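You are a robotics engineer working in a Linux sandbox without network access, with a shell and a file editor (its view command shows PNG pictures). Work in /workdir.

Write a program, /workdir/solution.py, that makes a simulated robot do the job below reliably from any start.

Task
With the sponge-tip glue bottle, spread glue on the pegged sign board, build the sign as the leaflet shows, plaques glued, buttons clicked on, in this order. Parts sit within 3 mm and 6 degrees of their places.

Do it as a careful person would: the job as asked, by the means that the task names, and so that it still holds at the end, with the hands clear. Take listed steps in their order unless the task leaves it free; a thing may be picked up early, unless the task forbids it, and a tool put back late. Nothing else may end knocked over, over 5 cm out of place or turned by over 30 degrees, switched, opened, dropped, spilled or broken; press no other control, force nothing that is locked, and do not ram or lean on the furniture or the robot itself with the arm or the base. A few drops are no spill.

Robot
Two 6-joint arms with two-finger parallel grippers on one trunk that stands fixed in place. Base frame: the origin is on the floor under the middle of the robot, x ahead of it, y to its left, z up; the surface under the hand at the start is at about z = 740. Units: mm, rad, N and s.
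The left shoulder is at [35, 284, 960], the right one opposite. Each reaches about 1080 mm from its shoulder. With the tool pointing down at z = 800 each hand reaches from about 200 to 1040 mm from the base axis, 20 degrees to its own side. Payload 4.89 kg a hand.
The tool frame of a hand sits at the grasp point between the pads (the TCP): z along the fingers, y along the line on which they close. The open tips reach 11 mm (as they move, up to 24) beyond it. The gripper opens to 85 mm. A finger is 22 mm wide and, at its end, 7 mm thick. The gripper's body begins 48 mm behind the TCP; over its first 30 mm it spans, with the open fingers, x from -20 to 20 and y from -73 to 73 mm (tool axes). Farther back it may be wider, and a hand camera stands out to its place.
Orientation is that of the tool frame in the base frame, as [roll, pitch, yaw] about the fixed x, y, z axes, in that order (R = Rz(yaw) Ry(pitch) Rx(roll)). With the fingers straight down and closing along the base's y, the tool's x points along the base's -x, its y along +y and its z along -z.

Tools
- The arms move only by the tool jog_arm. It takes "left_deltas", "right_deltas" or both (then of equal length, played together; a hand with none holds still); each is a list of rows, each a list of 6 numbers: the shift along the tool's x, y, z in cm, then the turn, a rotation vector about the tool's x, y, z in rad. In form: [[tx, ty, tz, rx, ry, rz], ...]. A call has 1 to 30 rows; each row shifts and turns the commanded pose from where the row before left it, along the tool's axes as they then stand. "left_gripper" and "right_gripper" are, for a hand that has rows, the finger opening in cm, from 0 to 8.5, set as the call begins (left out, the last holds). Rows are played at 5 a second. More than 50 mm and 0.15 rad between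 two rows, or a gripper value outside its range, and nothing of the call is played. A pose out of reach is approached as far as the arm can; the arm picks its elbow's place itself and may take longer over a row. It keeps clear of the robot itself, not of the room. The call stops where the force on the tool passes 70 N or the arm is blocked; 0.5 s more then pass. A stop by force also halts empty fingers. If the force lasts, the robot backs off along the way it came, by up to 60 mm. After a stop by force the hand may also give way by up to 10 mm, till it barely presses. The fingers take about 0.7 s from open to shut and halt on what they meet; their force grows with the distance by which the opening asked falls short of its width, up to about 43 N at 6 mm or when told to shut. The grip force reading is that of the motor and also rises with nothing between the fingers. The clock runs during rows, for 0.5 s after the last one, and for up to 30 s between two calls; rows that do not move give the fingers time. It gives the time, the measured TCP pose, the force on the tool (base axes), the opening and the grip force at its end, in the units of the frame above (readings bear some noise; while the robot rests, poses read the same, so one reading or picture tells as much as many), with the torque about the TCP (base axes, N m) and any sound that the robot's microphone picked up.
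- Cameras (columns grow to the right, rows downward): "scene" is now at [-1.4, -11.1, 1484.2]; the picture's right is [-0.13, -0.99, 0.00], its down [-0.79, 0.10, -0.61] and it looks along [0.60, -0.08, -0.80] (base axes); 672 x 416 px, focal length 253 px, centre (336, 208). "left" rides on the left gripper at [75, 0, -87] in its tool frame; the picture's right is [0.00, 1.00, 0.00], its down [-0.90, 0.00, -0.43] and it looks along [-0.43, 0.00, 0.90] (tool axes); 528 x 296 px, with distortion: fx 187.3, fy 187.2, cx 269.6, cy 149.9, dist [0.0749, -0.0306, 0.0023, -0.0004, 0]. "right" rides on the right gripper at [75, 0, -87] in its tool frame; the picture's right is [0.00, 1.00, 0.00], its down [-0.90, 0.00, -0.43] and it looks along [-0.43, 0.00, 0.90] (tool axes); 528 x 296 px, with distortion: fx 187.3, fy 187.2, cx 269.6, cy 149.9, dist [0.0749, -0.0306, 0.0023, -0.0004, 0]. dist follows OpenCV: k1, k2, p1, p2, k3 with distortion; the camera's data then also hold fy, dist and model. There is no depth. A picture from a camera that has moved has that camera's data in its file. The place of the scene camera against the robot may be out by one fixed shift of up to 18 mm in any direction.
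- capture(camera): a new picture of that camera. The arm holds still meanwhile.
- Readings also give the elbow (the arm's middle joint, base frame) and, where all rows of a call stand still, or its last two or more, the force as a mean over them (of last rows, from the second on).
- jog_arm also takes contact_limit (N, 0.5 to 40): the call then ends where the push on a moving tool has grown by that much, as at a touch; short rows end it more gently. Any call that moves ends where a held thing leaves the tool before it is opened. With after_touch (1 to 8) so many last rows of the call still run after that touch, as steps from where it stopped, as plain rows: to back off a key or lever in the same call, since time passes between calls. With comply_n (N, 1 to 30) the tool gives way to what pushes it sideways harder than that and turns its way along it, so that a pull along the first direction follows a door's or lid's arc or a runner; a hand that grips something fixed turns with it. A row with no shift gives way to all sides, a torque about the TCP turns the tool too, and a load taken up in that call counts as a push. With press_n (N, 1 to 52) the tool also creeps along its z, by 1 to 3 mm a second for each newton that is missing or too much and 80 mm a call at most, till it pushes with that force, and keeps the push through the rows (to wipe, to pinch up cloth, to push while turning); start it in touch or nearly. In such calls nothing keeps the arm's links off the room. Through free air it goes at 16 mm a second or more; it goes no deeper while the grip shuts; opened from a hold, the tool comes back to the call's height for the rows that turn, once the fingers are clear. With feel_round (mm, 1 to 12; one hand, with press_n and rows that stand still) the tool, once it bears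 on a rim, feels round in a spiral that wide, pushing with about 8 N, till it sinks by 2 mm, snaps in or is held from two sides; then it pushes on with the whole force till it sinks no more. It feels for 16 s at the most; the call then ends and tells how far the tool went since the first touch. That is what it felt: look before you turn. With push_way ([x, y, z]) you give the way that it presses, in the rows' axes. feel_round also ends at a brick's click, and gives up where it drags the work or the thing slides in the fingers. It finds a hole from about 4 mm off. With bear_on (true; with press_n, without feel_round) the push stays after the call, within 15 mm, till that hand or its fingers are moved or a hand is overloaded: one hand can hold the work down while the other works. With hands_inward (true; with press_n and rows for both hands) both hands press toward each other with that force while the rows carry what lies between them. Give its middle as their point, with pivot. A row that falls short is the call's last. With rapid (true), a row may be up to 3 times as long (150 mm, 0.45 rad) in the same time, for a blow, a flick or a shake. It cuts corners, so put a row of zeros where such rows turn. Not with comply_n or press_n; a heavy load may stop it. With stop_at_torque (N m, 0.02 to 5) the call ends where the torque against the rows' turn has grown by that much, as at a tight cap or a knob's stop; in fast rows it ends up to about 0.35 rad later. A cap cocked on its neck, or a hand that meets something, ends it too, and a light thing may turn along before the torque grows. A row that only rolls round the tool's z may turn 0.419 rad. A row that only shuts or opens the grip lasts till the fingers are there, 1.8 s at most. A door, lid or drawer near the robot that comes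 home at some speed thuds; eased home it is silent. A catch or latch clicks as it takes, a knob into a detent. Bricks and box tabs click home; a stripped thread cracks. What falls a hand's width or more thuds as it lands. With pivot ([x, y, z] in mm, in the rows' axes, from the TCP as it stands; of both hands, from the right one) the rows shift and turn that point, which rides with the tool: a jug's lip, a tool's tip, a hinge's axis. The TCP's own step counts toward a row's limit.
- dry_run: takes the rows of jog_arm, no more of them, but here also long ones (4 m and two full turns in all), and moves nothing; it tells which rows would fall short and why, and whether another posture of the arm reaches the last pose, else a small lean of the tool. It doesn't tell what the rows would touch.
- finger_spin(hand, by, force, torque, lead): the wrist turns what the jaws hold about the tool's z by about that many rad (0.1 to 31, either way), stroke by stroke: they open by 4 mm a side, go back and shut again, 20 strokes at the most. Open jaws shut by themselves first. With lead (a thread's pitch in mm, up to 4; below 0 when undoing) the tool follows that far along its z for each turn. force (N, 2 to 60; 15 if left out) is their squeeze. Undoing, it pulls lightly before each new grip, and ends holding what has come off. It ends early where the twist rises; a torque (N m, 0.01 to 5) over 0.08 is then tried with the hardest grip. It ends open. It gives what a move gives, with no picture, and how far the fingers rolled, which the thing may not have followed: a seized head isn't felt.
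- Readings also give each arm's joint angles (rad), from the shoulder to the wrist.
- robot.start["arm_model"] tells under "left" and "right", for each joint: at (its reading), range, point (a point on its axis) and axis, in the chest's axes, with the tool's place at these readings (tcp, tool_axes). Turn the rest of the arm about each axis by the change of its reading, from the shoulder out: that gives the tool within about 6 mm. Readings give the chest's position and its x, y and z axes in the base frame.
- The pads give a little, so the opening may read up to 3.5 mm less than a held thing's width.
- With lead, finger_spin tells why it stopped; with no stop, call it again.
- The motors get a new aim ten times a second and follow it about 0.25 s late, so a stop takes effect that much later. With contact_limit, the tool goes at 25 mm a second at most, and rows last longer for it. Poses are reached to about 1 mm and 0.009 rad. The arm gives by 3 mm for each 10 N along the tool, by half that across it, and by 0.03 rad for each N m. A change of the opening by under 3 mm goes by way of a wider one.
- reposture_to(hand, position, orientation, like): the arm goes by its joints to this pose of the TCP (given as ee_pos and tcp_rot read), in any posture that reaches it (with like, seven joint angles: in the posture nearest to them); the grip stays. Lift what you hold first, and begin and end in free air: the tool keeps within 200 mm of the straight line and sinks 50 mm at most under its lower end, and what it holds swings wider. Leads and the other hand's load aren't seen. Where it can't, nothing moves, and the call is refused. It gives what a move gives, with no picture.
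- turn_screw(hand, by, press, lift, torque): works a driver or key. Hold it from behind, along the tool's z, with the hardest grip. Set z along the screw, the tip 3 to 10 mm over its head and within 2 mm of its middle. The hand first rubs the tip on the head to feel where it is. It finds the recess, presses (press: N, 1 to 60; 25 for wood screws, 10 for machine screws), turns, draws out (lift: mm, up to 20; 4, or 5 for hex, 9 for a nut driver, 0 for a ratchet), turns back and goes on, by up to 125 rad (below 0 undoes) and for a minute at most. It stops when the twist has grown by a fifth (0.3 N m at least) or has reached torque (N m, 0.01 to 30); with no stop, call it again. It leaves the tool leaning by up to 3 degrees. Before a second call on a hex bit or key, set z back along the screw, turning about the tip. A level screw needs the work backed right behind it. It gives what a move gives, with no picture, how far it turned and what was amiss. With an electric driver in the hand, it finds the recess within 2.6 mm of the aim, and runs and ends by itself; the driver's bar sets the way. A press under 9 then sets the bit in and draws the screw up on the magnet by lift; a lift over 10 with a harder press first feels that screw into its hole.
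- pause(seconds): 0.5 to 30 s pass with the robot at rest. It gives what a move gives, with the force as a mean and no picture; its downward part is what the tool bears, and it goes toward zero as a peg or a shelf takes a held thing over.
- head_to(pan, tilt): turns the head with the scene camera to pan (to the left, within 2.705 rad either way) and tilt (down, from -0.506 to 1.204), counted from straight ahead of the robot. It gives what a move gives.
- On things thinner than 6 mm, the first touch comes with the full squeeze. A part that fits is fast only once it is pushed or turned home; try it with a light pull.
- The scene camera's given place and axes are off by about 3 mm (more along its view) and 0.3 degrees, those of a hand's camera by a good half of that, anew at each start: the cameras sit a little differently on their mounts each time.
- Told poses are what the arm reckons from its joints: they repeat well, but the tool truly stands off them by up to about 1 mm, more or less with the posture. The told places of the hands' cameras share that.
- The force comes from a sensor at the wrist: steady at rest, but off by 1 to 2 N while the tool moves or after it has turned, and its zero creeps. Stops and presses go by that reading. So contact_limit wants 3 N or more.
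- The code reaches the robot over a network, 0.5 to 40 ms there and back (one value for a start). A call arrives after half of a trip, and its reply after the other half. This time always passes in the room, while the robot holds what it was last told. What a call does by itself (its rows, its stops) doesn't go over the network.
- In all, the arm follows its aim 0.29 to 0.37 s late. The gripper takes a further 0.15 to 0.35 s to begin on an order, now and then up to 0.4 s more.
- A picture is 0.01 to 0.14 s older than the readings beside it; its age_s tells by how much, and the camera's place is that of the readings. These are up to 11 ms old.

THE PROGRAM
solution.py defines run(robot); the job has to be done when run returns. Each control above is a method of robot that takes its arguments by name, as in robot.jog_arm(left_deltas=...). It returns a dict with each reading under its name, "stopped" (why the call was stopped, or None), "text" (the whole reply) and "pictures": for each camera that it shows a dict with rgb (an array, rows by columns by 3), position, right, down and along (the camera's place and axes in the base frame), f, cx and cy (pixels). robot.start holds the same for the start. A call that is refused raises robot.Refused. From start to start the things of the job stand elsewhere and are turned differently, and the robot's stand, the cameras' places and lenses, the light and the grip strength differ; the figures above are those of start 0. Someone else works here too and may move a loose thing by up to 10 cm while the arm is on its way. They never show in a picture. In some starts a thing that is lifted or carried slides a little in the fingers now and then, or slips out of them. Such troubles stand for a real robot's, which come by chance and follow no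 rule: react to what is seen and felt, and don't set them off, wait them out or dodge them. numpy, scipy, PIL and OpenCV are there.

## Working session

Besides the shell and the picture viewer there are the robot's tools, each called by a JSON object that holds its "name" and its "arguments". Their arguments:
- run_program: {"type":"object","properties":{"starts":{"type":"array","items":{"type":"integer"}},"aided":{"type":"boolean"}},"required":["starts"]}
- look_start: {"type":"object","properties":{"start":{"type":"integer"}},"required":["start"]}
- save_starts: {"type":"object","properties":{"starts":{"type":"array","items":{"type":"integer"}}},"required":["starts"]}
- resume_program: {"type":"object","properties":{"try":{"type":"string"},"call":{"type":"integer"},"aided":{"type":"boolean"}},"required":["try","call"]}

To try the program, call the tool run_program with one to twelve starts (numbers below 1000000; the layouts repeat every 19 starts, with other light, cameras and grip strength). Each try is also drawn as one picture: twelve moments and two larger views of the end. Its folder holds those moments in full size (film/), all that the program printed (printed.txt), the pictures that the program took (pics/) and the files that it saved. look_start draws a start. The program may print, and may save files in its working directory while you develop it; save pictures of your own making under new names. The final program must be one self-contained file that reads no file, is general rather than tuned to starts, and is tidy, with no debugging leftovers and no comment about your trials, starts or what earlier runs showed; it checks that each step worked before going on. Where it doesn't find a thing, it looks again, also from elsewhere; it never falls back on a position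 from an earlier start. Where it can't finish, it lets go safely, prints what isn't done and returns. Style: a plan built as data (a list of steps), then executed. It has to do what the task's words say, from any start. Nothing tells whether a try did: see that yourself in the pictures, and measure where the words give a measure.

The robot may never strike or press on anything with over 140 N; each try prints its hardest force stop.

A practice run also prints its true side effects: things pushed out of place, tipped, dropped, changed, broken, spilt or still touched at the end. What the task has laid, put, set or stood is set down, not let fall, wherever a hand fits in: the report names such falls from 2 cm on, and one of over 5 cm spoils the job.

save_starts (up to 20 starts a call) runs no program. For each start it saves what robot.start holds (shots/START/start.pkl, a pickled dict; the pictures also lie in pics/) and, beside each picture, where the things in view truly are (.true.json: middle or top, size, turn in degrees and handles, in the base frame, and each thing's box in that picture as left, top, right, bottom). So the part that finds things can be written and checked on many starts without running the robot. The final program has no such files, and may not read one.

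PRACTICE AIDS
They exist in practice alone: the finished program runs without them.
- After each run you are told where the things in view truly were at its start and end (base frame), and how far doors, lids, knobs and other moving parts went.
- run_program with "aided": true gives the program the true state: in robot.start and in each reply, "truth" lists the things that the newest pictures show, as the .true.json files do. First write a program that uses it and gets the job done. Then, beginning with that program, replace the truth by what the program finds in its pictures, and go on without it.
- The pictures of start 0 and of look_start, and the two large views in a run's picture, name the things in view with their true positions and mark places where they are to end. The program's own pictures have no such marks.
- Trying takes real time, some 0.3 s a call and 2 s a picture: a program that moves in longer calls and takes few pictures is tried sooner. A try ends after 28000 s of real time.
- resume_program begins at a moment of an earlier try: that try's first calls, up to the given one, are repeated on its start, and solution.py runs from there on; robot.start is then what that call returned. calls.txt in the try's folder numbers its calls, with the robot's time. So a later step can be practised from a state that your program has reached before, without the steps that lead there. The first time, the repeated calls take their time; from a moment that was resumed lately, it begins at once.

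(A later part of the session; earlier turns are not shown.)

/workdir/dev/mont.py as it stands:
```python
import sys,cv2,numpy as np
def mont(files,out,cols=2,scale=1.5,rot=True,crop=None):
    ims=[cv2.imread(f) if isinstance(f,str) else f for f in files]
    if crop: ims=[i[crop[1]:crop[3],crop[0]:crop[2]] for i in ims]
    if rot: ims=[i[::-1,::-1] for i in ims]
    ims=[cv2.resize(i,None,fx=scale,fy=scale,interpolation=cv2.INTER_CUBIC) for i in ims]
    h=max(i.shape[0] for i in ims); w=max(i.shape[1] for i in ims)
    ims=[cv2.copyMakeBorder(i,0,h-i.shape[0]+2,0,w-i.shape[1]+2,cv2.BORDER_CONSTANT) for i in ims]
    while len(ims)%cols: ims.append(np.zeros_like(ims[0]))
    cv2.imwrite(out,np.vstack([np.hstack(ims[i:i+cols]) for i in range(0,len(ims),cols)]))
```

{"name": "run_program", "arguments": {"starts": [200,201,202,203,204,205,206,207,208,209,210,211]}}

```text
start 200: the program ran to its end; ended at 998 s after 629 calls; force stops 0; side effects: none; picture: runs/027_start200/film.png
truly, at the start (base frame, mm): sponge-tip glue bottle middle [418.0, -156.0, 789.0], turned 161.0 degrees; pegged sign board middle [591.0, -40.0, 761.0], turned -90.0 degrees; gingham plaque middle [748.0, 365.0, 748.0], turned -93.0 degrees; drilled red h letter middle [590.0, 263.0, 752.0], turned -165.0 degrees; drilled red o letter middle [686.0, 190.0, 752.0], turned -94.0 degrees; gingham plaque middle [809.0, 233.0, 744.0], turned 173.0 degrees; drilled green h letter middle [518.0, 94.0, 752.0], turned 126.0 degrees; drilled green o letter middle [451.0, 185.0, 752.0], turned 25.0 degrees; gingham plaque middle [501.0, 394.0, 748.0], turned -93.0 degrees; drilled red h letter middle [651.0, 381.0, 750.0], turned 63.0 degrees; drilled red o letter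 middle [770.0, 123.0, 746.0], turned -86.0 degrees; long frame rail middle [596.0, -355.0, 756.0], turned -90.0 degrees; short frame rail middle [514.0, -305.0, 756.0], turned 0.0 degrees; gold snowflake middle [731.0, -155.0, 750.0], turned 45.0 degrees; long frame rail middle [596.0, -405.0, 756.0], turned -90.0 degrees; short frame rail middle [624.0, -534.0, 750.0], turned 23.0 degrees
truly, at the end (base frame, mm): sponge-tip glue bottle middle [576.0, -195.0, 795.0], turned 131.0 degrees; pegged sign board middle [593.0, -40.0, 761.0], turned -90.0 degrees; gingham plaque middle [593.0, -40.0, 758.0], turned 90.0 degrees; drilled red h letter middle [687.0, -14.0, 768.0], turned 90.0 degrees; drilled red o letter middle [686.0, -68.0, 769.0], turned -90.0 degrees; gingham plaque middle [687.0, -41.0, 758.0], turned 90.0 degrees; drilled green h letter middle [593.0, -14.0, 769.0], turned 90.0 degrees; drilled green o letter middle [593.0, -68.0, 768.0], turned -91.0 degrees; gingham plaque middle [499.0, -40.0, 759.0], turned 90.0 degrees; drilled red h letter middle [499.0, -12.0, 768.0], turned -91.0 degrees; drilled red o letter middle [499.0, -67.0, 769.0], turned -90.0 degrees; long frame rail middle [593.0, -112.0, 764.0], turned -91.0 degrees; short frame rail middle [739.0, -41.0, 764.0], turned 90.0 degrees; gold snowflake middle [546.0, -40.0, 759.0], turned -31.0 degrees; long frame rail middle [593.0, 31.0, 764.0], turned -90.0 degrees; short frame rail middle [446.0, -39.0, 764.0], turned 90.0 degrees
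The sign is built.

start 201: the program ran to its end; ended at 999 s after 697 calls; force stops 0; side effects: none; picture: runs/027_start201/film.png
truly, at the start (base frame, mm): sponge-tip glue bottle middle [453.0, -171.0, 795.0], turned -178.0 degrees; pegged sign board middle [634.0, -52.0, 761.0], turned -92.0 degrees; gingham plaque middle [728.0, 320.0, 750.0], turned -106.0 degrees; drilled red h letter middle [662.0, 189.0, 752.0], turned 165.0 degrees; drilled red o letter middle [420.0, 252.0, 749.0], turned 109.0 degrees; gingham plaque middle [585.0, 302.0, 750.0], turned -90.0 degrees; drilled green h letter middle [591.0, 189.0, 752.0], turned -86.0 degrees; drilled green o letter middle [465.0, 130.0, 752.0], turned 166.0 degrees; gingham plaque middle [492.0, 297.0, 750.0], turned -86.0 degrees; drilled red h letter middle [753.0, 173.0, 750.0], turned -95.0 degrees; drilled red o letter middle [680.0, 95.0, 752.0], turned 29.0 degrees; long frame rail middle [596.0, -355.0, 756.0], turned -90.0 degrees; short frame rail middle [488.0, -523.0, 750.0], turned 70.0 degrees; gold snowflake middle [521.0, -292.0, 751.0], turned 75.0 degrees; long frame rail middle [596.0, -405.0, 756.0], turned -90.0 degrees; short frame rail middle [678.0, -305.0, 756.0], turned 0.0 degrees
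truly, at the end (base frame, mm): sponge-tip glue bottle middle [576.0, -195.0, 795.0], turned 152.0 degrees; pegged sign board middle [634.0, -52.0, 761.0], turned -92.0 degrees; gingham plaque middle [541.0, -49.0, 758.0], turned 88.0 degrees; drilled red h letter middle [729.0, -28.0, 768.0], turned 88.0 degrees; drilled red o letter middle [540.0, -76.0, 769.0], turned 88.0 degrees; gingham plaque middle [729.0, -55.0, 758.0], turned 88.0 degrees; drilled green h letter middle [635.0, -25.0, 769.0], turned -92.0 degrees; drilled green o letter middle [633.0, -79.0, 769.0], turned 88.0 degrees; gingham plaque middle [635.0, -52.0, 759.0], turned -92.0 degrees; drilled red h letter middle [541.0, -22.0, 768.0], turned -92.0 degrees; drilled red o letter middle [728.0, -82.0, 768.0], turned 88.0 degrees; long frame rail middle [632.0, -124.0, 764.0], turned -92.0 degrees; short frame rail middle [781.0, -57.0, 764.0], turned -92.0 degrees; gold snowflake middle [682.0, -53.0, 759.0], turned 88.0 degrees; long frame rail middle [637.0, 20.0, 764.0], turned -92.0 degrees; short frame rail middle [487.0, -47.0, 764.0], turned 88.0 degrees
The sign is built.

start 202: the program ran to its end; ended at 1412 s after 923 calls; force stops 0; side effects: none; picture: runs/027_start202/film.png
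truly, at the start (base frame, mm): sponge-tip glue bottle middle [675.0, -208.0, 789.0], turned -64.0 degrees; pegged sign board middle [496.0, -50.0, 761.0], turned -88.0 degrees; gingham plaque middle [673.0, 310.0, 747.0], turned 116.0 degrees; drilled red h letter middle [311.0, 334.0, 746.0], turned 2.0 degrees; drilled red o letter middle [564.0, 349.0, 752.0], turned 172.0 degrees; gingham plaque middle [491.0, 303.0, 750.0], turned -93.0 degrees; drilled green h letter middle [481.0, 176.0, 752.0], turned 1.0 degrees; drilled green o letter middle [342.0, 175.0, 751.0], turned 94.0 degrees; gingham plaque middle [403.0, 387.0, 749.0], turned -86.0 degrees; drilled red h letter middle [579.0, 81.0, 752.0], turned -9.0 degrees; drilled red o letter middle [491.0, 115.0, 752.0], turned -84.0 degrees; long frame rail middle [496.0, -355.0, 756.0], turned -90.0 degrees; short frame rail middle [481.0, -512.0, 750.0], turned -143.0 degrees; gold snowflake middle [502.0, -231.0, 751.0], turned 102.0 degrees; long frame rail middle [496.0, -405.0, 756.0], turned -90.0 degrees; short frame rail middle [649.0, -296.0, 756.0], turned 157.0 degrees
truly, at the end (base frame, mm): sponge-tip glue bottle middle [477.0, -195.0, 795.0], turned -63.0 degrees; pegged sign board middle [495.0, -49.0, 761.0], turned -88.0 degrees; gingham plaque middle [496.0, -50.0, 759.0], turned 92.0 degrees; drilled red h letter middle [400.0, -25.0, 769.0], turned -88.0 degrees; drilled red o letter middle [402.0, -80.0, 769.0], turned 92.0 degrees; gingham plaque middle [589.0, -45.0, 758.0], turned 92.0 degrees; drilled green h letter middle [494.0, -22.0, 769.0], turned -88.0 degrees; drilled green o letter middle [496.0, -76.0, 769.0], turned 92.0 degrees; gingham plaque middle [402.0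, -52.0, 759.0], turned 92.0 degrees; drilled red h letter middle [588.0, -19.0, 768.0], turned -88.0 degrees; drilled red o letter middle [590.0, -73.0, 768.0], turned -88.0 degrees; long frame rail middle [498.0, -121.0, 764.0], turned -88.0 degrees; short frame rail middle [642.0, -44.0, 764.0], turned -88.0 degrees; gold snowflake middle [449.0, -51.0, 759.0], turned -27.0 degrees; long frame rail middle [493.0, 23.0, 764.0], turned -88.0 degrees; short frame rail middle [348.0, -54.0, 764.0], turned -88.0 degrees
The sign is built.

start 203: the program ran to its end; ended at 1102 s after 746 calls; force stops 0; side effects: none; picture: runs/027_start203/film.png
truly, at the start (base frame, mm): sponge-tip glue bottle middle [459.0, -208.0, 795.0], turned 104.0 degrees; pegged sign board middle [425.0, 8.0, 761.0], turned -87.0 degrees; gingham plaque middle [548.0, 406.0, 750.0], turned -102.0 degrees; drilled red h letter middle [281.0, 207.0, 750.0], turned 160.0 degrees; drilled red o letter middle [567.0, 296.0, 752.0], turned -84.0 degrees; gingham plaque middle [452.0, 380.0, 750.0], turned -101.0 degrees; drilled green h letter middle [264.0, 386.0, 746.0], turned -165.0 degrees; drilled green o letter middle [376.0, 233.0, 752.0], turned -4.0 degrees; gingham plaque middle [353.0, 345.0, 750.0], turned -90.0 degrees; drilled red h letter middle [606.0, 183.0, 750.0], turned -102.0 degrees; drilled red o letter middle [499.0, 161.0, 752.0], turned 21.0 degrees; long frame rail middle [446.0, -305.0, 756.0], turned -90.0 degrees; short frame rail middle [318.0, -235.0, 756.0], turned -176.0 degrees; gold snowflake middle [525.0, -370.0, 751.0], turned -126.0 degrees; long frame rail middle [472.0, -487.0, 750.0], turned 87.0 degrees; short frame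 rail middle [591.0, -263.0, 756.0], turned 169.0 degrees
truly, at the end (base frame, mm): sponge-tip glue bottle middle [458.0, -208.0, 795.0], turned 104.0 degrees; pegged sign board middle [424.0, 7.0, 761.0], turned -87.0 degrees; gingham plaque middle [425.0, 7.0, 758.0], turned 93.0 degrees; drilled red h letter middle [329.0, 29.0, 769.0], turned 93.0 degrees; drilled red o letter middle [332.0, -25.0, 769.0], turned -88.0 degrees; gingham plaque middle [518.0, 12.0, 758.0], turned 93.0 degrees; drilled green h letter middle [423.0, 35.0, 768.0], turned -87.0 degrees; drilled green o letter middle [426.0, -20.0, 768.0], turned -87.0 degrees; gingham plaque middle [330.0, 2.0, 759.0], turned -87.0 degrees; drilled red h letter middle [517.0, 39.0, 768.0], turned 93.0 degrees; drilled red o letter middle [520.0, -15.0, 768.0], turned -87.0 degrees; long frame rail middle [420.0, 79.0, 764.0], turned -87.0 degrees; short frame rail middle [278.0, -1.0, 764.0], turned -87.0 degrees; gold snowflake middle [471.0, 10.0, 759.0], turned -87.0 degrees; long frame rail middle [429.0, -65.0, 764.0], turned 93.0 degrees; short frame rail middle [571.0, 16.0, 764.0], turned -86.0 degrees
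The sign is built.

start 204: the program ran to its end; ended at 920 s after 621 calls; force stops 0; side effects: none; picture: runs/027_start204/film.png
truly, at the start (base frame, mm): sponge-tip glue bottle middle [266.0, -193.0, 789.0], turned 80.0 degrees; pegged sign board middle [441.0, 24.0, 761.0], turned -86.0 degrees; gingham plaque middle [719.0, 298.0, 744.0], turned -132.0 degrees; drilled red h letter middle [317.0, 236.0, 752.0], turned -15.0 degrees; drilled red o letter middle [510.0, 170.0, 752.0], turned 5.0 degrees; gingham plaque middle [474.0, 422.0, 750.0], turned 159.0 degrees; drilled green h letter middle [612.0, 203.0, 750.0], turned 115.0 degrees; drilled green o letter middle [386.0, 239.0, 752.0], turned -85.0 degrees; gingham plaque middle [314.0, 376.0, 750.0], turned 142.0 degrees; drilled red h letter middle [529.0, 327.0, 752.0], turned 169.0 degrees; drilled red o letter middle [447.0, 172.0, 752.0], turned -84.0 degrees; long frame rail middle [446.0, -305.0, 756.0], turned -90.0 degrees; short frame rail middle [364.0, -255.0, 756.0], turned 0.0 degrees; gold snowflake middle [520.0, -206.0, 751.0], turned 147.0 degrees; long frame rail middle [421.0, -473.0, 750.0], turned -118.0 degrees; short frame rail middle [518.0, -274.0, 756.0], turned 180.0 degrees
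truly, at the end (base frame, mm): sponge-tip glue bottle middle [311.0, -194.0, 795.0], turned 79.0 degrees; pegged sign board middle [440.0, 27.0, 761.0], turned -87.0 degrees; gingham plaque middle [441.0, 26.0, 758.0], turned 94.0 degrees; drilled red h letter middle [345.0, 48.0, 768.0], turned -87.0 degrees; drilled red o letter middle [536.0, 5.0, 768.0], turned -87.0 degrees; gingham plaque middle [535.0, 32.0, 758.0], turned 93.0 degrees; drilled green h letter middle [439.0, 54.0, 768.0], turned 93.0 degrees; drilled green o letter middle [442.0, 0.0, 768.0], turned -86.0 degrees; gingham plaque middle [347.0, 21.0, 758.0], turned 94.0 degrees; drilled red h letter middle [533.0, 59.0, 768.0], turned 93.0 degrees; drilled red o letter middle [348.0, -6.0, 768.0], turned -87.0 degrees; long frame rail middle [436.0, 99.0, 764.0], turned -86.0 degrees; short frame rail middle [587.0, 36.0, 764.0], turned 93.0 degrees; gold snowflake middle [487.0, 29.0, 759.0], turned 153.0 degrees; long frame rail middle [445.0, -45.0, 764.0], turned -86.0 degrees; short frame rail middle [294.0, 18.0, 764.0], turned -87.0 degrees
The sign is built.

start 205: the program ran to its end; ended at 948 s after 647 calls; force stops 0; side effects: none; picture: runs/027_start205/film.png
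truly, at the start (base frame, mm): sponge-tip glue bottle middle [571.0, -242.0, 795.0], turned 53.0 degrees; pegged sign board middle [441.0, 10.0, 761.0], turned -90.0 degrees; gingham plaque middle [556.0, 370.0, 750.0], turned 118.0 degrees; drilled red h letter middle [271.0, 202.0, 749.0], turned -124.0 degrees; drilled red o letter middle [297.0, 133.0, 751.0], turned 178.0 degrees; gingham plaque middle [441.0, 353.0, 750.0], turned -93.0 degrees; drilled green h letter middle [266.0, 286.0, 746.0], turned 105.0 degrees; drilled green o letter middle [446.0, 239.0, 752.0], turned 104.0 degrees; gingham plaque middle [292.0, 394.0, 750.0], turned -117.0 degrees; drilled red h letter middle [529.0, 241.0, 752.0], turned 105.0 degrees; drilled red o letter middle [543.0, 141.0, 752.0], turned 69.0 degrees; long frame rail middle [533.0, -291.0, 756.0], turned 91.0 degrees; short frame rail middle [247.0, -218.0, 750.0], turned -88.0 degrees; gold snowflake middle [596.0, -125.0, 751.0], turned 154.0 degrees; long frame rail middle [446.0, -355.0, 756.0], turned -90.0 degrees; short frame rail middle [377.0, -468.0, 750.0], turned 160.0 degrees
truly, at the end (base frame, mm): sponge-tip glue bottle middle [570.0, -241.0, 795.0], turned 52.0 degrees; pegged sign board middle [441.0, 10.0, 761.0], turned -90.0 degrees; gingham plaque middle [442.0, 10.0, 758.0], turned 90.0 degrees; drilled red h letter middle [347.0, 38.0, 768.0], turned -90.0 degrees; drilled red o letter middle [348.0, -17.0, 768.0], turned -90.0 degrees; gingham plaque middle [535.0, 11.0, 758.0], turned 90.0 degrees; drilled green h letter middle [441.0, 37.0, 768.0], turned 90.0 degrees; drilled green o letter middle [442.0, -17.0, 768.0], turned 90.0 degrees; gingham plaque middle [348.0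, 10.0, 758.0], turned -90.0 degrees; drilled red h letter middle [535.0, 37.0, 768.0], turned 90.0 degrees; drilled red o letter middle [535.0, -16.0, 768.0], turned -90.0 degrees; long frame rail middle [442.0, 82.0, 764.0], turned 90.0 degrees; short frame rail middle [294.0, 11.0, 764.0], turned -90.0 degrees; gold snowflake middle [395.0, 10.0, 759.0], turned 151.0 degrees; long frame rail middle [442.0, -61.0, 764.0], turned -90.0 degrees; short frame rail middle [588.0, 11.0, 764.0], turned -90.0 degrees
The sign is built.

start 206: the program ran to its end; ended at 963 s after 654 calls; force stops 0; side effects: none; picture: runs/027_start206/film.png
truly, at the start (base frame, mm): sponge-tip glue bottle middle [600.0, -395.0, 789.0], turned -76.0 degrees; pegged sign board middle [691.0, 60.0, 761.0], turned -90.0 degrees; gingham plaque middle [848.0, 482.0, 748.0], turned -28.0 degrees; drilled red h letter middle [812.0, 212.0, 752.0], turned 174.0 degrees; drilled red o letter middle [620.0, 280.0, 752.0], turned -1.0 degrees; gingham plaque middle [691.0, 403.0, 750.0], turned -93.0 degrees; drilled green h letter middle [764.0, 301.0, 752.0], turned -82.0 degrees; drilled green o letter middle [560.0, 219.0, 752.0], turned 180.0 degrees; gingham plaque middle [597.0, 403.0, 750.0], turned -89.0 degrees; drilled red h letter middle [523.0, 298.0, 749.0], turned -114.0 degrees; drilled red o letter middle [924.0, 363.0, 746.0], turned -131.0 degrees; long frame rail middle [696.0, -255.0, 756.0], turned -90.0 degrees; short frame rail middle [566.0, -130.0, 756.0], turned 158.0 degrees; gold snowflake middle [696.0, 209.0, 751.0], turned -76.0 degrees; long frame rail middle [696.0, -305.0, 756.0], turned -90.0 degrees; short frame rail middle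 [783.0, -162.0, 756.0], turned 136.0 degrees
truly, at the end (base frame, mm): sponge-tip glue bottle middle [598.0, -395.0, 789.0], turned -76.0 degrees; pegged sign board middle [687.0, 60.0, 761.0], turned -90.0 degrees; gingham plaque middle [593.0, 61.0, 758.0], turned -90.0 degrees; drilled red h letter middle [782.0, 87.0, 768.0], turned 90.0 degrees; drilled red o letter middle [781.0, 33.0, 768.0], turned -91.0 degrees; gingham plaque middle [687.0, 60.0, 758.0], turned 90.0 degrees; drilled green h letter middle [688.0, 88.0, 768.0], turned -90.0 degrees; drilled green o letter middle [687.0, 33.0, 768.0], turned 90.0 degrees; gingham plaque middle [781.0, 59.0, 758.0], turned 90.0 degrees; drilled red h letter middle [594.0, 88.0, 768.0], turned 90.0 degrees; drilled red o letter middle [594.0, 33.0, 768.0], turned 90.0 degrees; long frame rail middle [688.0, -12.0, 764.0], turned -90.0 degrees; short frame rail middle [835.0, 60.0, 764.0], turned 90.0 degrees; gold snowflake middle [734.0, 60.0, 759.0], turned -90.0 degrees; long frame rail middle [688.0, 132.0, 764.0], turned -90.0 degrees; short frame rail middle [541.0, 61.0, 764.0], turned -90.0 degrees
The sign is built.

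start 207: the program ran to its end; ended at 1258 s after 948 calls; force stops 0; side effects: none; picture: runs/027_start207/film.png
truly, at the start (base frame, mm): sponge-tip glue bottle middle [288.0, -182.0, 795.0], turned 140.0 degrees; pegged sign board middle [385.0, -45.0, 761.0], turned -90.0 degrees; gingham plaque middle [526.0, 361.0, 750.0], turned -58.0 degrees; drilled red h letter middle [322.0, 375.0, 751.0], turned 179.0 degrees; drilled red o letter middle [512.0, 197.0, 752.0], turned -172.0 degrees; gingham plaque middle [345.0, 287.0, 750.0], turned 1.0 degrees; drilled green h letter middle [313.0, 111.0, 752.0], turned 118.0 degrees; drilled green o letter middle [260.0, 199.0, 752.0], turned -103.0 degrees; gingham plaque middle [232.0, 351.0, 748.0], turned 75.0 degrees; drilled red h letter middle [491.0, 83.0, 752.0], turned -99.0 degrees; drilled red o letter middle [407.0, 90.0, 752.0], turned 124.0 degrees; long frame rail middle [396.0, -355.0, 756.0], turned -90.0 degrees; short frame rail middle [314.0, -305.0, 756.0], turned 0.0 degrees; gold snowflake middle [531.0, -154.0, 749.0], turned 5.0 degrees; long frame rail middle [421.0, -406.0, 756.0], turned 98.0 degrees; short frame rail middle [539.0, -323.0, 756.0], turned 1.0 degrees
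truly, at the end (base frame, mm): sponge-tip glue bottle middle [288.0, -181.0, 795.0], turned 135.0 degrees; pegged sign board middle [385.0, -45.0, 761.0], turned -90.0 degrees; gingham plaque middle [385.0, -45.0, 758.0], turned -90.0 degrees; drilled red h letter middle [291.0, -17.0, 769.0], turned -90.0 degrees; drilled red o letter middle [291.0, -71.0, 768.0], turned 90.0 degrees; gingham plaque middle [479.0, -45.0, 758.0], turned 89.0 degrees; drilled green h letter middle [385.0, -17.0, 768.0], turned 90.0 degrees; drilled green o letter middle [385.0, -71.0, 768.0], turned -90.0 degrees; gingham plaque middle [291.0, -43.0, 759.0], turned 89.0 degrees; drilled red h letter middle [479.0, -18.0, 768.0], turned -90.0 degrees; drilled red o letter middle [479.0, -72.0, 768.0], turned 89.0 degrees; long frame rail middle [385.0, -116.0, 764.0], turned -90.0 degrees; short frame rail middle [532.0, -45.0, 764.0], turned 90.0 degrees; gold snowflake middle [432.0, -45.0, 759.0], turned -90.0 degrees; long frame rail middle [385.0, 28.0, 764.0], turned -90.0 degrees; short frame rail middle [238.0, -44.0, 764.0], turned 89.0 degrees
Stopped: no hand can get at the button. Not done: put on button 4 of 4; take the hands away.

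start 208: the program ran to its end; ended at 1045 s after 651 calls; force stops 0; side effects: none; picture: runs/027_start208/film.png
truly, at the start (base frame, mm): sponge-tip glue bottle middle [340.0, -235.0, 795.0], turned -144.0 degrees; pegged sign board middle [491.0, -40.0, 761.0], turned -90.0 degrees; gingham plaque middle [596.0, 364.0, 750.0], turned 127.0 degrees; drilled red h letter middle [313.0, 239.0, 746.0], turned -4.0 degrees; drilled red o letter middle [608.0, 196.0, 752.0], turned 60.0 degrees; gingham plaque middle [491.0, 303.0, 750.0], turned -93.0 degrees; drilled green h letter middle [706.0, 266.0, 746.0], turned 128.0 degrees; drilled green o letter middle [495.0, 183.0, 752.0], turned -112.0 degrees; gingham plaque middle [397.0, 303.0, 750.0], turned -89.0 degrees; drilled red h letter middle [617.0, 106.0, 752.0], turned 169.0 degrees; drilled red o letter middle [477.0, 84.0, 752.0], turned 7.0 degrees; long frame rail middle [496.0, -355.0, 756.0], turned -90.0 degrees; short frame rail middle [493.0, -278.0, 756.0], turned 9.0 degrees; gold snowflake middle [325.0, -310.0, 749.0], turned -128.0 degrees; long frame rail middle [595.0, -508.0, 750.0], turned 83.0 degrees; short frame rail middle [642.0, -296.0, 756.0], turned -13.0 degrees
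truly, at the end (base frame, mm): sponge-tip glue bottle middle [354.0, -235.0, 795.0], turned -139.0 degrees; pegged sign board middle [490.0, -40.0, 761.0], turned -90.0 degrees; gingham plaque middle [396.0, -40.0, 758.0], turned 90.0 degrees; drilled red h letter middle [397.0, -13.0, 768.0], turned -91.0 degrees; drilled red o letter middle [584.0, -68.0, 768.0], turned -91.0 degrees; gingham plaque middle [491.0, -41.0, 758.0], turned 90.0 degrees; drilled green h letter middle [491.0, -14.0, 768.0], turned 90.0 degrees; drilled green o letter middle [490.0, -68.0, 768.0], turned 90.0 degrees; gingham plaque middle [584.0, -41.0, 758.0], turned -91.0 degrees; drilled red h letter middle [584.0, -14.0, 768.0], turned 89.0 degrees; drilled red o letter middle [396.0, -67.0, 768.0], turned -90.0 degrees; long frame rail middle [490.0, 32.0, 764.0], turned -91.0 degrees; short frame rail middle [637.0, -41.0, 764.0], turned 90.0 degrees; gold snowflake middle [444.0, -40.0, 759.0], turned 89.0 degrees; long frame rail middle [489.0, -112.0, 764.0], turned 90.0 degrees; short frame rail middle [343.0, -39.0, 764.0], turned 90.0 degrees
The sign is built.

start 209: the program ran to its end; ended at 1027 s after 701 calls; force stops 0; side effects: none; picture: runs/027_start209/film.png
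truly, at the start (base frame, mm): sponge-tip glue bottle middle [547.0, -107.0, 770.0], turned 0.0 degrees; pegged sign board middle [591.0, -40.0, 761.0], turned -90.0 degrees; gingham plaque middle [703.0, 331.0, 750.0], turned -97.0 degrees; drilled red h letter middle [421.0, 332.0, 749.0], turned 46.0 degrees; drilled red o letter middle [682.0, 207.0, 752.0], turned -1.0 degrees; gingham plaque middle [594.0, 313.0, 750.0], turned -92.0 degrees; drilled green h letter middle [574.0, 197.0, 752.0], turned 59.0 degrees; drilled green o letter middle [733.0, 131.0, 752.0], turned 88.0 degrees; gingham plaque middle [500.0, 312.0, 750.0], turned -88.0 degrees; drilled red h letter middle [415.0, 234.0, 746.0], turned -103.0 degrees; drilled red o letter middle [464.0, 109.0, 752.0], turned -34.0 degrees; long frame rail middle [596.0, -355.0, 756.0], turned -90.0 degrees; short frame rail middle [514.0, -305.0, 756.0], turned 0.0 degrees; gold snowflake middle [406.0, -282.0, 745.0], turned -86.0 degrees; long frame rail middle [596.0, -405.0, 756.0], turned -90.0 degrees; short frame rail middle [633.0, -494.0, 750.0], turned -137.0 degrees
truly, at the end (base frame, mm): sponge-tip glue bottle middle [574.0, -195.0, 795.0], turned -171.0 degrees; pegged sign board middle [591.0, -39.0, 761.0], turned -90.0 degrees; gingham plaque middle [497.0, -39.0, 758.0], turned 90.0 degrees; drilled red h letter middle [685.0, -12.0, 768.0], turned -90.0 degrees; drilled red o letter middle [497.0, -66.0, 768.0], turned -90.0 degrees; gingham plaque middle [591.0, -39.0, 758.0], turned -90.0 degrees; drilled green h letter middle [591.0, -12.0, 768.0], turned -90.0 degrees; drilled green o letter middle [591.0, -66.0, 768.0], turned 90.0 degrees; gingham plaque middle [685.0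, -39.0, 758.0], turned 90.0 degrees; drilled red h letter middle [497.0, -12.0, 768.0], turned -90.0 degrees; drilled red o letter middle [685.0, -66.0, 768.0], turned -90.0 degrees; long frame rail middle [591.0, 33.0, 764.0], turned -90.0 degrees; short frame rail middle [738.0, -39.0, 764.0], turned 90.0 degrees; gold snowflake middle [638.0, -39.0, 759.0], turned -90.0 degrees; long frame rail middle [591.0, -111.0, 764.0], turned -90.0 degrees; short frame rail middle [444.0, -39.0, 764.0], turned -90.0 degrees
The sign is built.

start 210: the program ran to its end; ended at 1016 s after 685 calls; force stops 0; side effects: none; picture: runs/027_start210/film.png
truly, at the start (base frame, mm): sponge-tip glue bottle middle [613.0, -201.0, 795.0], turned 12.0 degrees; pegged sign board middle [606.0, -33.0, 761.0], turned -88.0 degrees; gingham plaque middle [749.0, 269.0, 749.0], turned 13.0 degrees; drilled red h letter middle [504.0, 130.0, 752.0], turned 34.0 degrees; drilled red o letter middle [678.0, 190.0, 752.0], turned -100.0 degrees; gingham plaque middle [609.0, 392.0, 749.0], turned -80.0 degrees; drilled green h letter middle [761.0, 116.0, 746.0], turned 38.0 degrees; drilled green o letter middle [591.0, 266.0, 752.0], turned 151.0 degrees; gingham plaque middle [488.0, 247.0, 750.0], turned 113.0 degrees; drilled red h letter middle [670.0, 115.0, 752.0], turned -90.0 degrees; drilled red o letter middle [591.0, 121.0, 752.0], turned -63.0 degrees; long frame rail middle [596.0, -355.0, 756.0], turned -90.0 degrees; short frame rail middle [629.0, -502.0, 750.0], turned -63.0 degrees; gold snowflake middle [573.0, -294.0, 751.0], turned 173.0 degrees; long frame rail middle [596.0, -405.0, 756.0], turned -90.0 degrees; short frame rail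 middle [494.0, -148.0, 750.0], turned -177.0 degrees
truly, at the end (base frame, mm): sponge-tip glue bottle middle [627.0, -201.0, 795.0], turned 12.0 degrees; pegged sign board middle [605.0, -32.0, 761.0], turned -88.0 degrees; gingham plaque middle [606.0, -33.0, 758.0], turned -88.0 degrees; drilled red h letter middle [698.0, -2.0, 768.0], turned -88.0 degrees; drilled red o letter middle [513.0, -63.0, 769.0], turned 92.0 degrees; gingham plaque middle [512.0, -36.0, 759.0], turned 92.0 degrees; drilled green h letter middle [604.0, -5.0, 768.0], turned -88.0 degrees; drilled green o letter middle [606.0, -60.0, 768.0], turned 92.0 degrees; gingham plaque middle [699.0, -28.0, 758.0], turned 92.0 degrees; drilled red h letter middle [511.0, -9.0, 769.0], turned -88.0 degrees; drilled red o letter middle [700.0, -56.0, 768.0], turned -87.0 degrees; long frame rail middle [603.0, 40.0, 764.0], turned -88.0 degrees; short frame rail middle [752.0, -26.0, 764.0], turned 92.0 degrees; gold snowflake middle [652.0, -30.0, 759.0], turned 152.0 degrees; long frame rail middle [609.0, -104.0, 764.0], turned -88.0 degrees; short frame rail middle [459.0, -38.0, 764.0], turned -88.0 degrees
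The sign is built.

start 211: the program ran to its end; ended at 965 s after 636 calls; force stops 0; side effects: none; picture: runs/027_start211/film.png
truly, at the start (base frame, mm): sponge-tip glue bottle middle [317.0, -243.0, 789.0], turned -127.0 degrees; pegged sign board middle [478.0, -30.0, 761.0], turned -89.0 degrees; gingham plaque middle [576.0, 302.0, 750.0], turned -89.0 degrees; drilled red h letter middle [342.0, 111.0, 752.0], turned 54.0 degrees; drilled red o letter middle [442.0, 200.0, 752.0], turned 170.0 degrees; gingham plaque middle [485.0, 345.0, 750.0], turned -90.0 degrees; drilled green h letter middle [347.0, 198.0, 752.0], turned 53.0 degrees; drilled green o letter middle [719.0, 230.0, 746.0], turned -131.0 degrees; gingham plaque middle [351.0, 356.0, 750.0], turned 140.0 degrees; drilled red h letter middle [598.0, 192.0, 752.0], turned 70.0 degrees; drilled red o letter middle [455.0, 121.0, 752.0], turned -172.0 degrees; long frame rail middle [659.0, -392.0, 756.0], turned -89.0 degrees; short frame rail middle [437.0, -309.0, 756.0], turned 1.0 degrees; gold snowflake middle [451.0, -176.0, 751.0], turned -115.0 degrees; long frame rail middle [491.0, -483.0, 753.0], turned -67.0 degrees; short frame rail middle [601.0, -307.0, 756.0], turned 1.0 degrees
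truly, at the end (base frame, mm): sponge-tip glue bottle middle [318.0, -243.0, 789.0], turned -127.0 degrees; pegged sign board middle [479.0, -31.0, 761.0], turned -90.0 degrees; gingham plaque middle [479.0, -31.0, 759.0], turned 90.0 degrees; drilled red h letter middle [573.0, -3.0, 769.0], turned -89.0 degrees; drilled red o letter middle [573.0, -57.0, 769.0], turned 91.0 degrees; gingham plaque middle [573.0, -30.0, 759.0], turned 91.0 degrees; drilled green h letter middle [479.0, -4.0, 769.0], turned -90.0 degrees; drilled green o letter middle [479.0, -58.0, 769.0], turned 90.0 degrees; gingham plaque middle [386.0, -32.0, 759.0], turned 90.0 degrees; drilled red h letter middle [385.0, -5.0, 769.0], turned -90.0 degrees; drilled red o letter middle [385.0, -58.0, 769.0], turned 90.0 degrees; long frame rail middle [480.0, -102.0, 764.0], turned -89.0 degrees; short frame rail middle [626.0, -29.0, 764.0], turned 91.0 degrees; gold snowflake middle [526.0, -30.0, 759.0], turned -90.0 degrees; long frame rail middle [479.0, 42.0, 764.0], turned -90.0 degrees; short frame rail middle [332.0, -31.0, 764.0], turned 91.0 degrees
The sign is built.
```

```bash
cd /workdir; ls runs/027_start207 runs/027_start207/film; ls runs/027_start207/pics | wc -l; cat dev/lib.py | head -70; tail -5 runs/027_start207/calls.txt | cut -c1-250
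```

```text
runs/027_start207:
calls.txt
film
film.png
pics
printed.txt
solution.py

runs/027_start207/film:
00_0s.png
01_37s.png
02_92s.png
03_149s.png
04_210s.png
05_293s.png
06_408s.png
07_562s.png
08_730s.png
09_906s.png
10_1075s.png
11_1258s.png
476
import glob,sys,pickle,json,time
sys.path.insert(0,'/workdir/dev')
_src=''.join(open(f).read() for f in sorted(glob.glob('/workdir/src/[0-9]*.py')))
import os
open(f'/tmp/sol{os.getpid()}','w').write(_src); os.system(f'cp /tmp/sol{os.getpid()} /workdir/dev/.s{os.getpid()}; mv /workdir/dev/.s{os.getpid()} /workdir/dev/sol.py')
from sol import *
import sol
from mont import mont
np.set_printoptions(precision=2,suppress=True,linewidth=170)
def mkview(c,mount=np.eye(4)):
    T=shift(*c['p']); T[:3,:3]=c['R']; return View(c,mount,T,c['w'])
def truth(s): return json.load(open(f'/workdir/shots/{s%19}/pics/000_scene.true.json'))['things']
def draw(view,items,scale=3,crop=None,cue=None,mask=True):
    im=np.clip(view.image[:,:,::-1]*185,0,255) if cue is None else np.dstack([np.clip(view.cue(cue),0,1)*255]*3)
    im=np.ascontiguousarray(im.astype(np.uint8))
    if mask: im[view.clear<.5,0]=np.maximum(im[view.clear<.5,0],90)
    im=cv2.resize(im,None,fx=scale,fy=scale,interpolation=cv2.INTER_CUBIC); allp=[]
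    for shape,pose in items:
        e,b=shape.seen_from(apply(inv(pose),place_of(view.camera)))
        px=(view.project(apply(pose,e['at']))+.5)*scale-.5; allp.append(px)
        for p,bb in zip(np.rint(px).astype(int),b):
            if 0<=p[0]<im.shape[1] and 0<=p[1]<im.shape[0]: im[p[1]:p[1]+1+(scale>4),p[0]:p[0]+1+(scale>4)]=(255,255,0) if bb else (255,0,255)
    if crop:
        c=np.vstack(allp[:1]).mean(0); im=cv2.getRectSubPix(im,crop,tuple(map(float,np.clip(np.rint(c),0,[im.shape[1]-1,im.shape[0]-1]))))
    return im
from u import load
def fileview(f,w=85,mount=np.eye(4)):
    c=load(f); v=View(c); C=shift(*CAMERA_IN_TOOL); C[:3,:3]=np.array([[0,1,0],[-.903,0,-.4297],[-.4297,0,.903]]).T
    return View(c,mount,v.told@inv(C),w)
from scipy.optimize import least_squares
def fitdims(make,q0,obs,names,sp=(5,5,5,.05,.05,.05),iters=4,reach=(3,2,1.5,1.5),qs=3.):
    """obs: list of (views,pose); shape params fitted with frozen sample counts"""
    q=np.array(q0,float); counts=[]; orig=sol.spaced; state={'i':None}
    def sp_(a,b,s):
        a,b=np.asarray(a,float),np.asarray(b,float)
        if state['i'] is None: n=max(1,round(norm(b-a)/s)); counts.append(n)
        else: n=counts[state['i']]; state['i']+=1
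        return a+np.outer((np.arange(n)+.5)/n,b-a),norm(b-a)/n
    sol.spaced=sp_; make(q)
    def mk(q): state['i']=0; return make(q)
    poses=[p for _,p in obs]; n=len(q)
    for it in range(iters):
        sh=mk(q); J=np.array([(mk(q+.01*e).edges['at']-sh.edges['at'])/.01 for e in np.eye(n)])
        from scipy.spatial import cKDTree
        tree=cKDTree(np.c_[sh.edges['at'],sh.edges['along']]); S=[]
        for k,(vs,_) in enumerate(obs):
            for v in vs:
                s=Sighting(v,sh,poses[k],None)
                if len(s.edges)>3: s.match(inv(v.camera)@poses[k],reach[min(it,len(reach)-1)]); S.append((s,k,tree.query(np.c_[s.edges['at'],s.edges['along']])[1],s.edges['at'].copy(),inv(v.camera)))
        def res(z):
            o=[];P=[nudged(p,z[n+6*k:n+6*k+6]*[1,1,1,.01,.01,.01]) for k,p in enumerate(poses)]
            for s,k,i,b,C in S:
                s.edges['at']=b+np.tensordot(z[:n],J[:,i],1); o.append(s.misses(C@P[k])*np.sqrt(s.weights))
            return np.r_[np.concatenate(o),(q+z[:n]-q0)/qs*.2,np.concatenate([offset(o_[1],p)/sp*.2 for o_,p in zip(obs,P)])]
        z=least_squares(res,np.zeros(n+6*len(obs)),loss='soft_l1',f_scale=.25,max_nfev=15).x
        r=res(z); q=q+z[:n]; poses=[nudged(p,z[n+6*k:n+6*k+6]*[1,1,1,.01,.01,.01]) for k,p in enumerate(poses)]
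    sh=mk(q); sol.spaced=orig
    print(' '.join(f'{a}={b:.2f}' for a,b in zip(names.split(),q)),'med %.2f'%np.median(np.abs(r[r!=0])))
    return q,sh,poses
def loadlog(run):
    d=glob.glob(f'/workdir/runs/{run}')[0]; L=pickle.load(open(d+'/log.pkl','rb')); V=[]; M={}
    for k,c in L:
        if k=='view' and not np.allclose(c['mount'],np.eye(4)): M[c['hand']]=c['mount']
    import os
    T=open(d+'/trace.txt').read().split('\n') if os.path.exists(d+'/trace.txt') else []
    B={l.split()[1]:np.array(l[l.index('[')+1:l.index(']')].split(),float) for l in T if l.startswith(' bias')}
    for k,c in L:
        if k=='view' and np.allclose(c['mount'],np.eye(4)): c['position']=c['position']+B.get(c['hand'],np.zeros(3))
    class Lazy(list):
        def __getitem__(s,i):
944 1258.1 s dry_run
945 1258.2 s dry_run
946 1258.3 s dry_run
947 1258.4 s dry_run
948 1258.5 s dry_run
```

View /workdir/runs/027_start207/film.png

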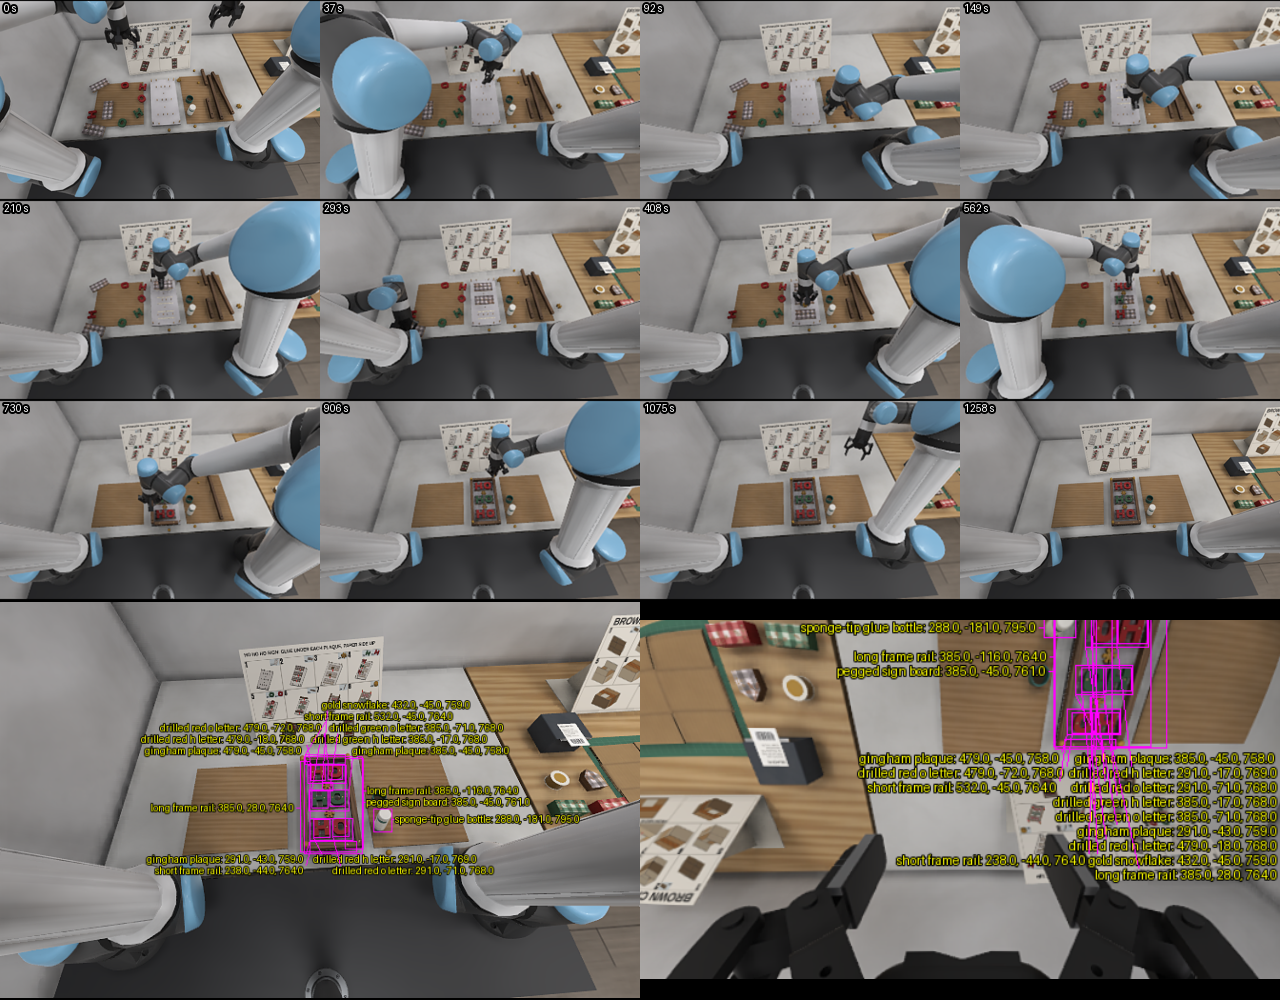

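```bash
cd /workdir && awk '{print $4}' runs/027_start207/calls.txt | sort | uniq -c; grep -n "" runs/027_start207/calls.txt | sed -n '640,760p' | cut -c1-110; ls runs | grep -E "02[45]"; cat dev/hooks.py | head -120
```

```text
    235 capture
    130 dry_run
    583 jog_arm
640:640 909.8 s jog_arm
641:641 910.8 s jog_arm
642:642 911.9 s jog_arm
643:643 913.7 s jog_arm
644:644 914.7 s jog_arm
645:645 916.5 s jog_arm
646:646 917.5 s jog_arm
647:647 919.3 s jog_arm
648:648 920.9 s jog_arm
649:649 922.1 s jog_arm
650:650 923.2 s jog_arm
651:651 923.2 s capture
652:652 928.9 s dry_run
653:653 929.0 s dry_run
654:654 929.1 s dry_run
655:655 931.7 s jog_arm
656:656 931.8 s capture
657:657 933.6 s jog_arm
658:658 933.6 s capture
659:659 935.7 s jog_arm
660:660 939.5 s jog_arm
661:661 939.5 s capture
662:662 941.4 s jog_arm
663:663 943.4 s jog_arm
664:664 948.8 s jog_arm
665:665 950.0 s jog_arm
666:666 952.6 s jog_arm
667:667 952.6 s capture
668:668 954.1 s jog_arm
669:669 954.1 s capture
670:670 958.5 s dry_run
671:671 958.5 s dry_run
672:672 958.5 s dry_run
673:673 958.6 s dry_run
674:674 958.6 s dry_run
675:675 958.6 s dry_run
676:676 958.7 s dry_run
677:677 958.7 s dry_run
678:678 958.7 s dry_run
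679:679 958.8 s dry_run
680:680 958.8 s dry_run
681:681 958.8 s dry_run
682:682 958.9 s dry_run
683:683 958.9 s dry_run
684:684 960.5 s jog_arm
685:685 960.5 s capture
686:686 962.0 s jog_arm
687:687 962.0 s capture
688:688 963.5 s jog_arm
689:689 963.5 s capture
690:690 964.9 s jog_arm
691:691 964.9 s capture
692:692 966.2 s jog_arm
693:693 966.2 s capture
694:694 967.6 s jog_arm
695:695 967.7 s capture
696:696 969.1 s jog_arm
697:697 969.1 s capture
698:698 970.4 s jog_arm
699:699 970.4 s capture
700:700 971.8 s jog_arm
701:701 971.8 s capture
702:702 974.0 s jog_arm
703:703 976.7 s jog_arm
704:704 976.7 s capture
705:705 978.2 s jog_arm
706:706 978.2 s capture
707:707 979.6 s jog_arm
708:708 979.7 s capture
709:709 981.1 s jog_arm
710:710 981.1 s capture
711:711 982.5 s jog_arm
712:712 982.5 s capture
713:713 982.6 s dry_run
714:714 983.8 s jog_arm
715:715 983.8 s capture
716:716 985.2 s jog_arm
717:717 985.3 s capture
718:718 986.5 s jog_arm
719:719 986.5 s capture
720:720 986.6 s dry_run
721:721 987.8 s jog_arm
722:722 987.8 s capture
723:723 1018.1 s jog_arm
724:724 1018.1 s dry_run
725:725 1018.2 s dry_run
726:726 1018.3 s dry_run
727:727 1018.4 s dry_run
728:728 1018.5 s dry_run
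729:729 1018.6 s dry_run
730:730 1018.6 s dry_run
731:731 1018.7 s dry_run
732:732 1018.8 s dry_run
733:733 1018.9 s dry_run
734:734 1021.8 s jog_arm
735:735 1021.8 s capture
736:736 1023.2 s jog_arm
737:737 1023.2 s capture
738:738 1024.7 s jog_arm
739:739 1024.7 s capture
740:740 1024.8 s dry_run
741:741 1026.2 s jog_arm
742:742 1026.2 s capture
743:743 1027.4 s jog_arm
744:744 1027.4 s capture
745:745 1027.5 s dry_run
746:746 1028.7 s jog_arm
747:747 1028.7 s capture
748:748 1030.0 s jog_arm
749:749 1030.0 s capture
750:750 1031.2 s jog_arm
751:751 1031.3 s capture
752:752 1032.5 s jog_arm
753:753 1032.5 s capture
754:754 1034.8 s jog_arm
755:755 1037.2 s jog_arm
756:756 1037.3 s capture
757:757 1038.7 s jog_arm
758:758 1038.7 s capture
759:759 1038.8 s dry_run
760:760 1040.2 s jog_arm
024_start100
024_start101
024_start104
024_start108
024_start110
024_start112
024_start114
024_start118
024_start127
024_start131
024_start133
024_start150
025_start150


# ---- development hooks ----
import pickle, time, traceback
LOG = []
_look = Arm.look
def _look2(self):
    reply = self.robot.capture(camera=self.hand)
    reply["pictures"][self.hand] = dict(reply["pictures"][self.hand], position=self.bias + reply["pictures"][self.hand]["position"])
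    v = View(reply["pictures"][self.hand], self.mount, self.pose, self.opening)
    v.index = sum(e[0] == 'view' for e in LOG)
    c = dict(reply["pictures"][self.hand]); c['rgb'] = cv2.imencode('.png', np.asarray(c['rgb']))[1]
    LOG.append(('view', dict(c, hand=self.hand, mount=self.mount, tool=self.pose, w=self.opening, t=reply.get('t'), truth=reply.get('truth'))))
    return v
Arm.look = _look2
TRACE = []
def note(*a):
    with np.printoptions(precision=2, suppress=True, linewidth=200):
        TRACE.append(' '.join(f'{x:.2f}' if isinstance(x, (float, np.floating)) else str(x) for x in a))
_read = Arm.read
def _read2(self, reply):
    self.reply = reply
    return _read(self, reply)
Arm.read = _read2
_play = Arm.play
def _play2(self, rows, opening=None, **options):
    want = self.pose
    for r in rows: want = want @ motion(np.array(r) * [10, 10, 10, 1, 1, 1])
    try:
        return _play(self, rows, opening, **options)
    finally:
        r = self.reply; options.pop('push_way', 0)
        extra = {k: v for k, v in r.items() if not k.startswith(('left_', 'right_', 'chest', 'head', 'stopped in', 'hardest', 'stops so')) and 'joints allow' not in k and k not in ('stopped', 'text', 't', 'pictures', 'truth')}
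        note('   .', r['t'], self.hand[0], len(rows), options, opening, 'at', place_of(self.pose), 'err', offset(want, self.pose) * [1, 1, 1, 1e3, 1e3, 1e3], 'F', r[self.hand + '_ft_force'], 'w', self.opening, (r['stopped'] or '')[:150].replace('the force on the tool changed by as much as was asked', 'TOUCH').split('; the commanded')[0], extra or '')
Arm.play = _play2
def dump():
    pickle.dump(LOG, open('log.pkl', 'wb')); open('trace.txt', 'w').write('\n'.join(TRACE) + '\n')
```

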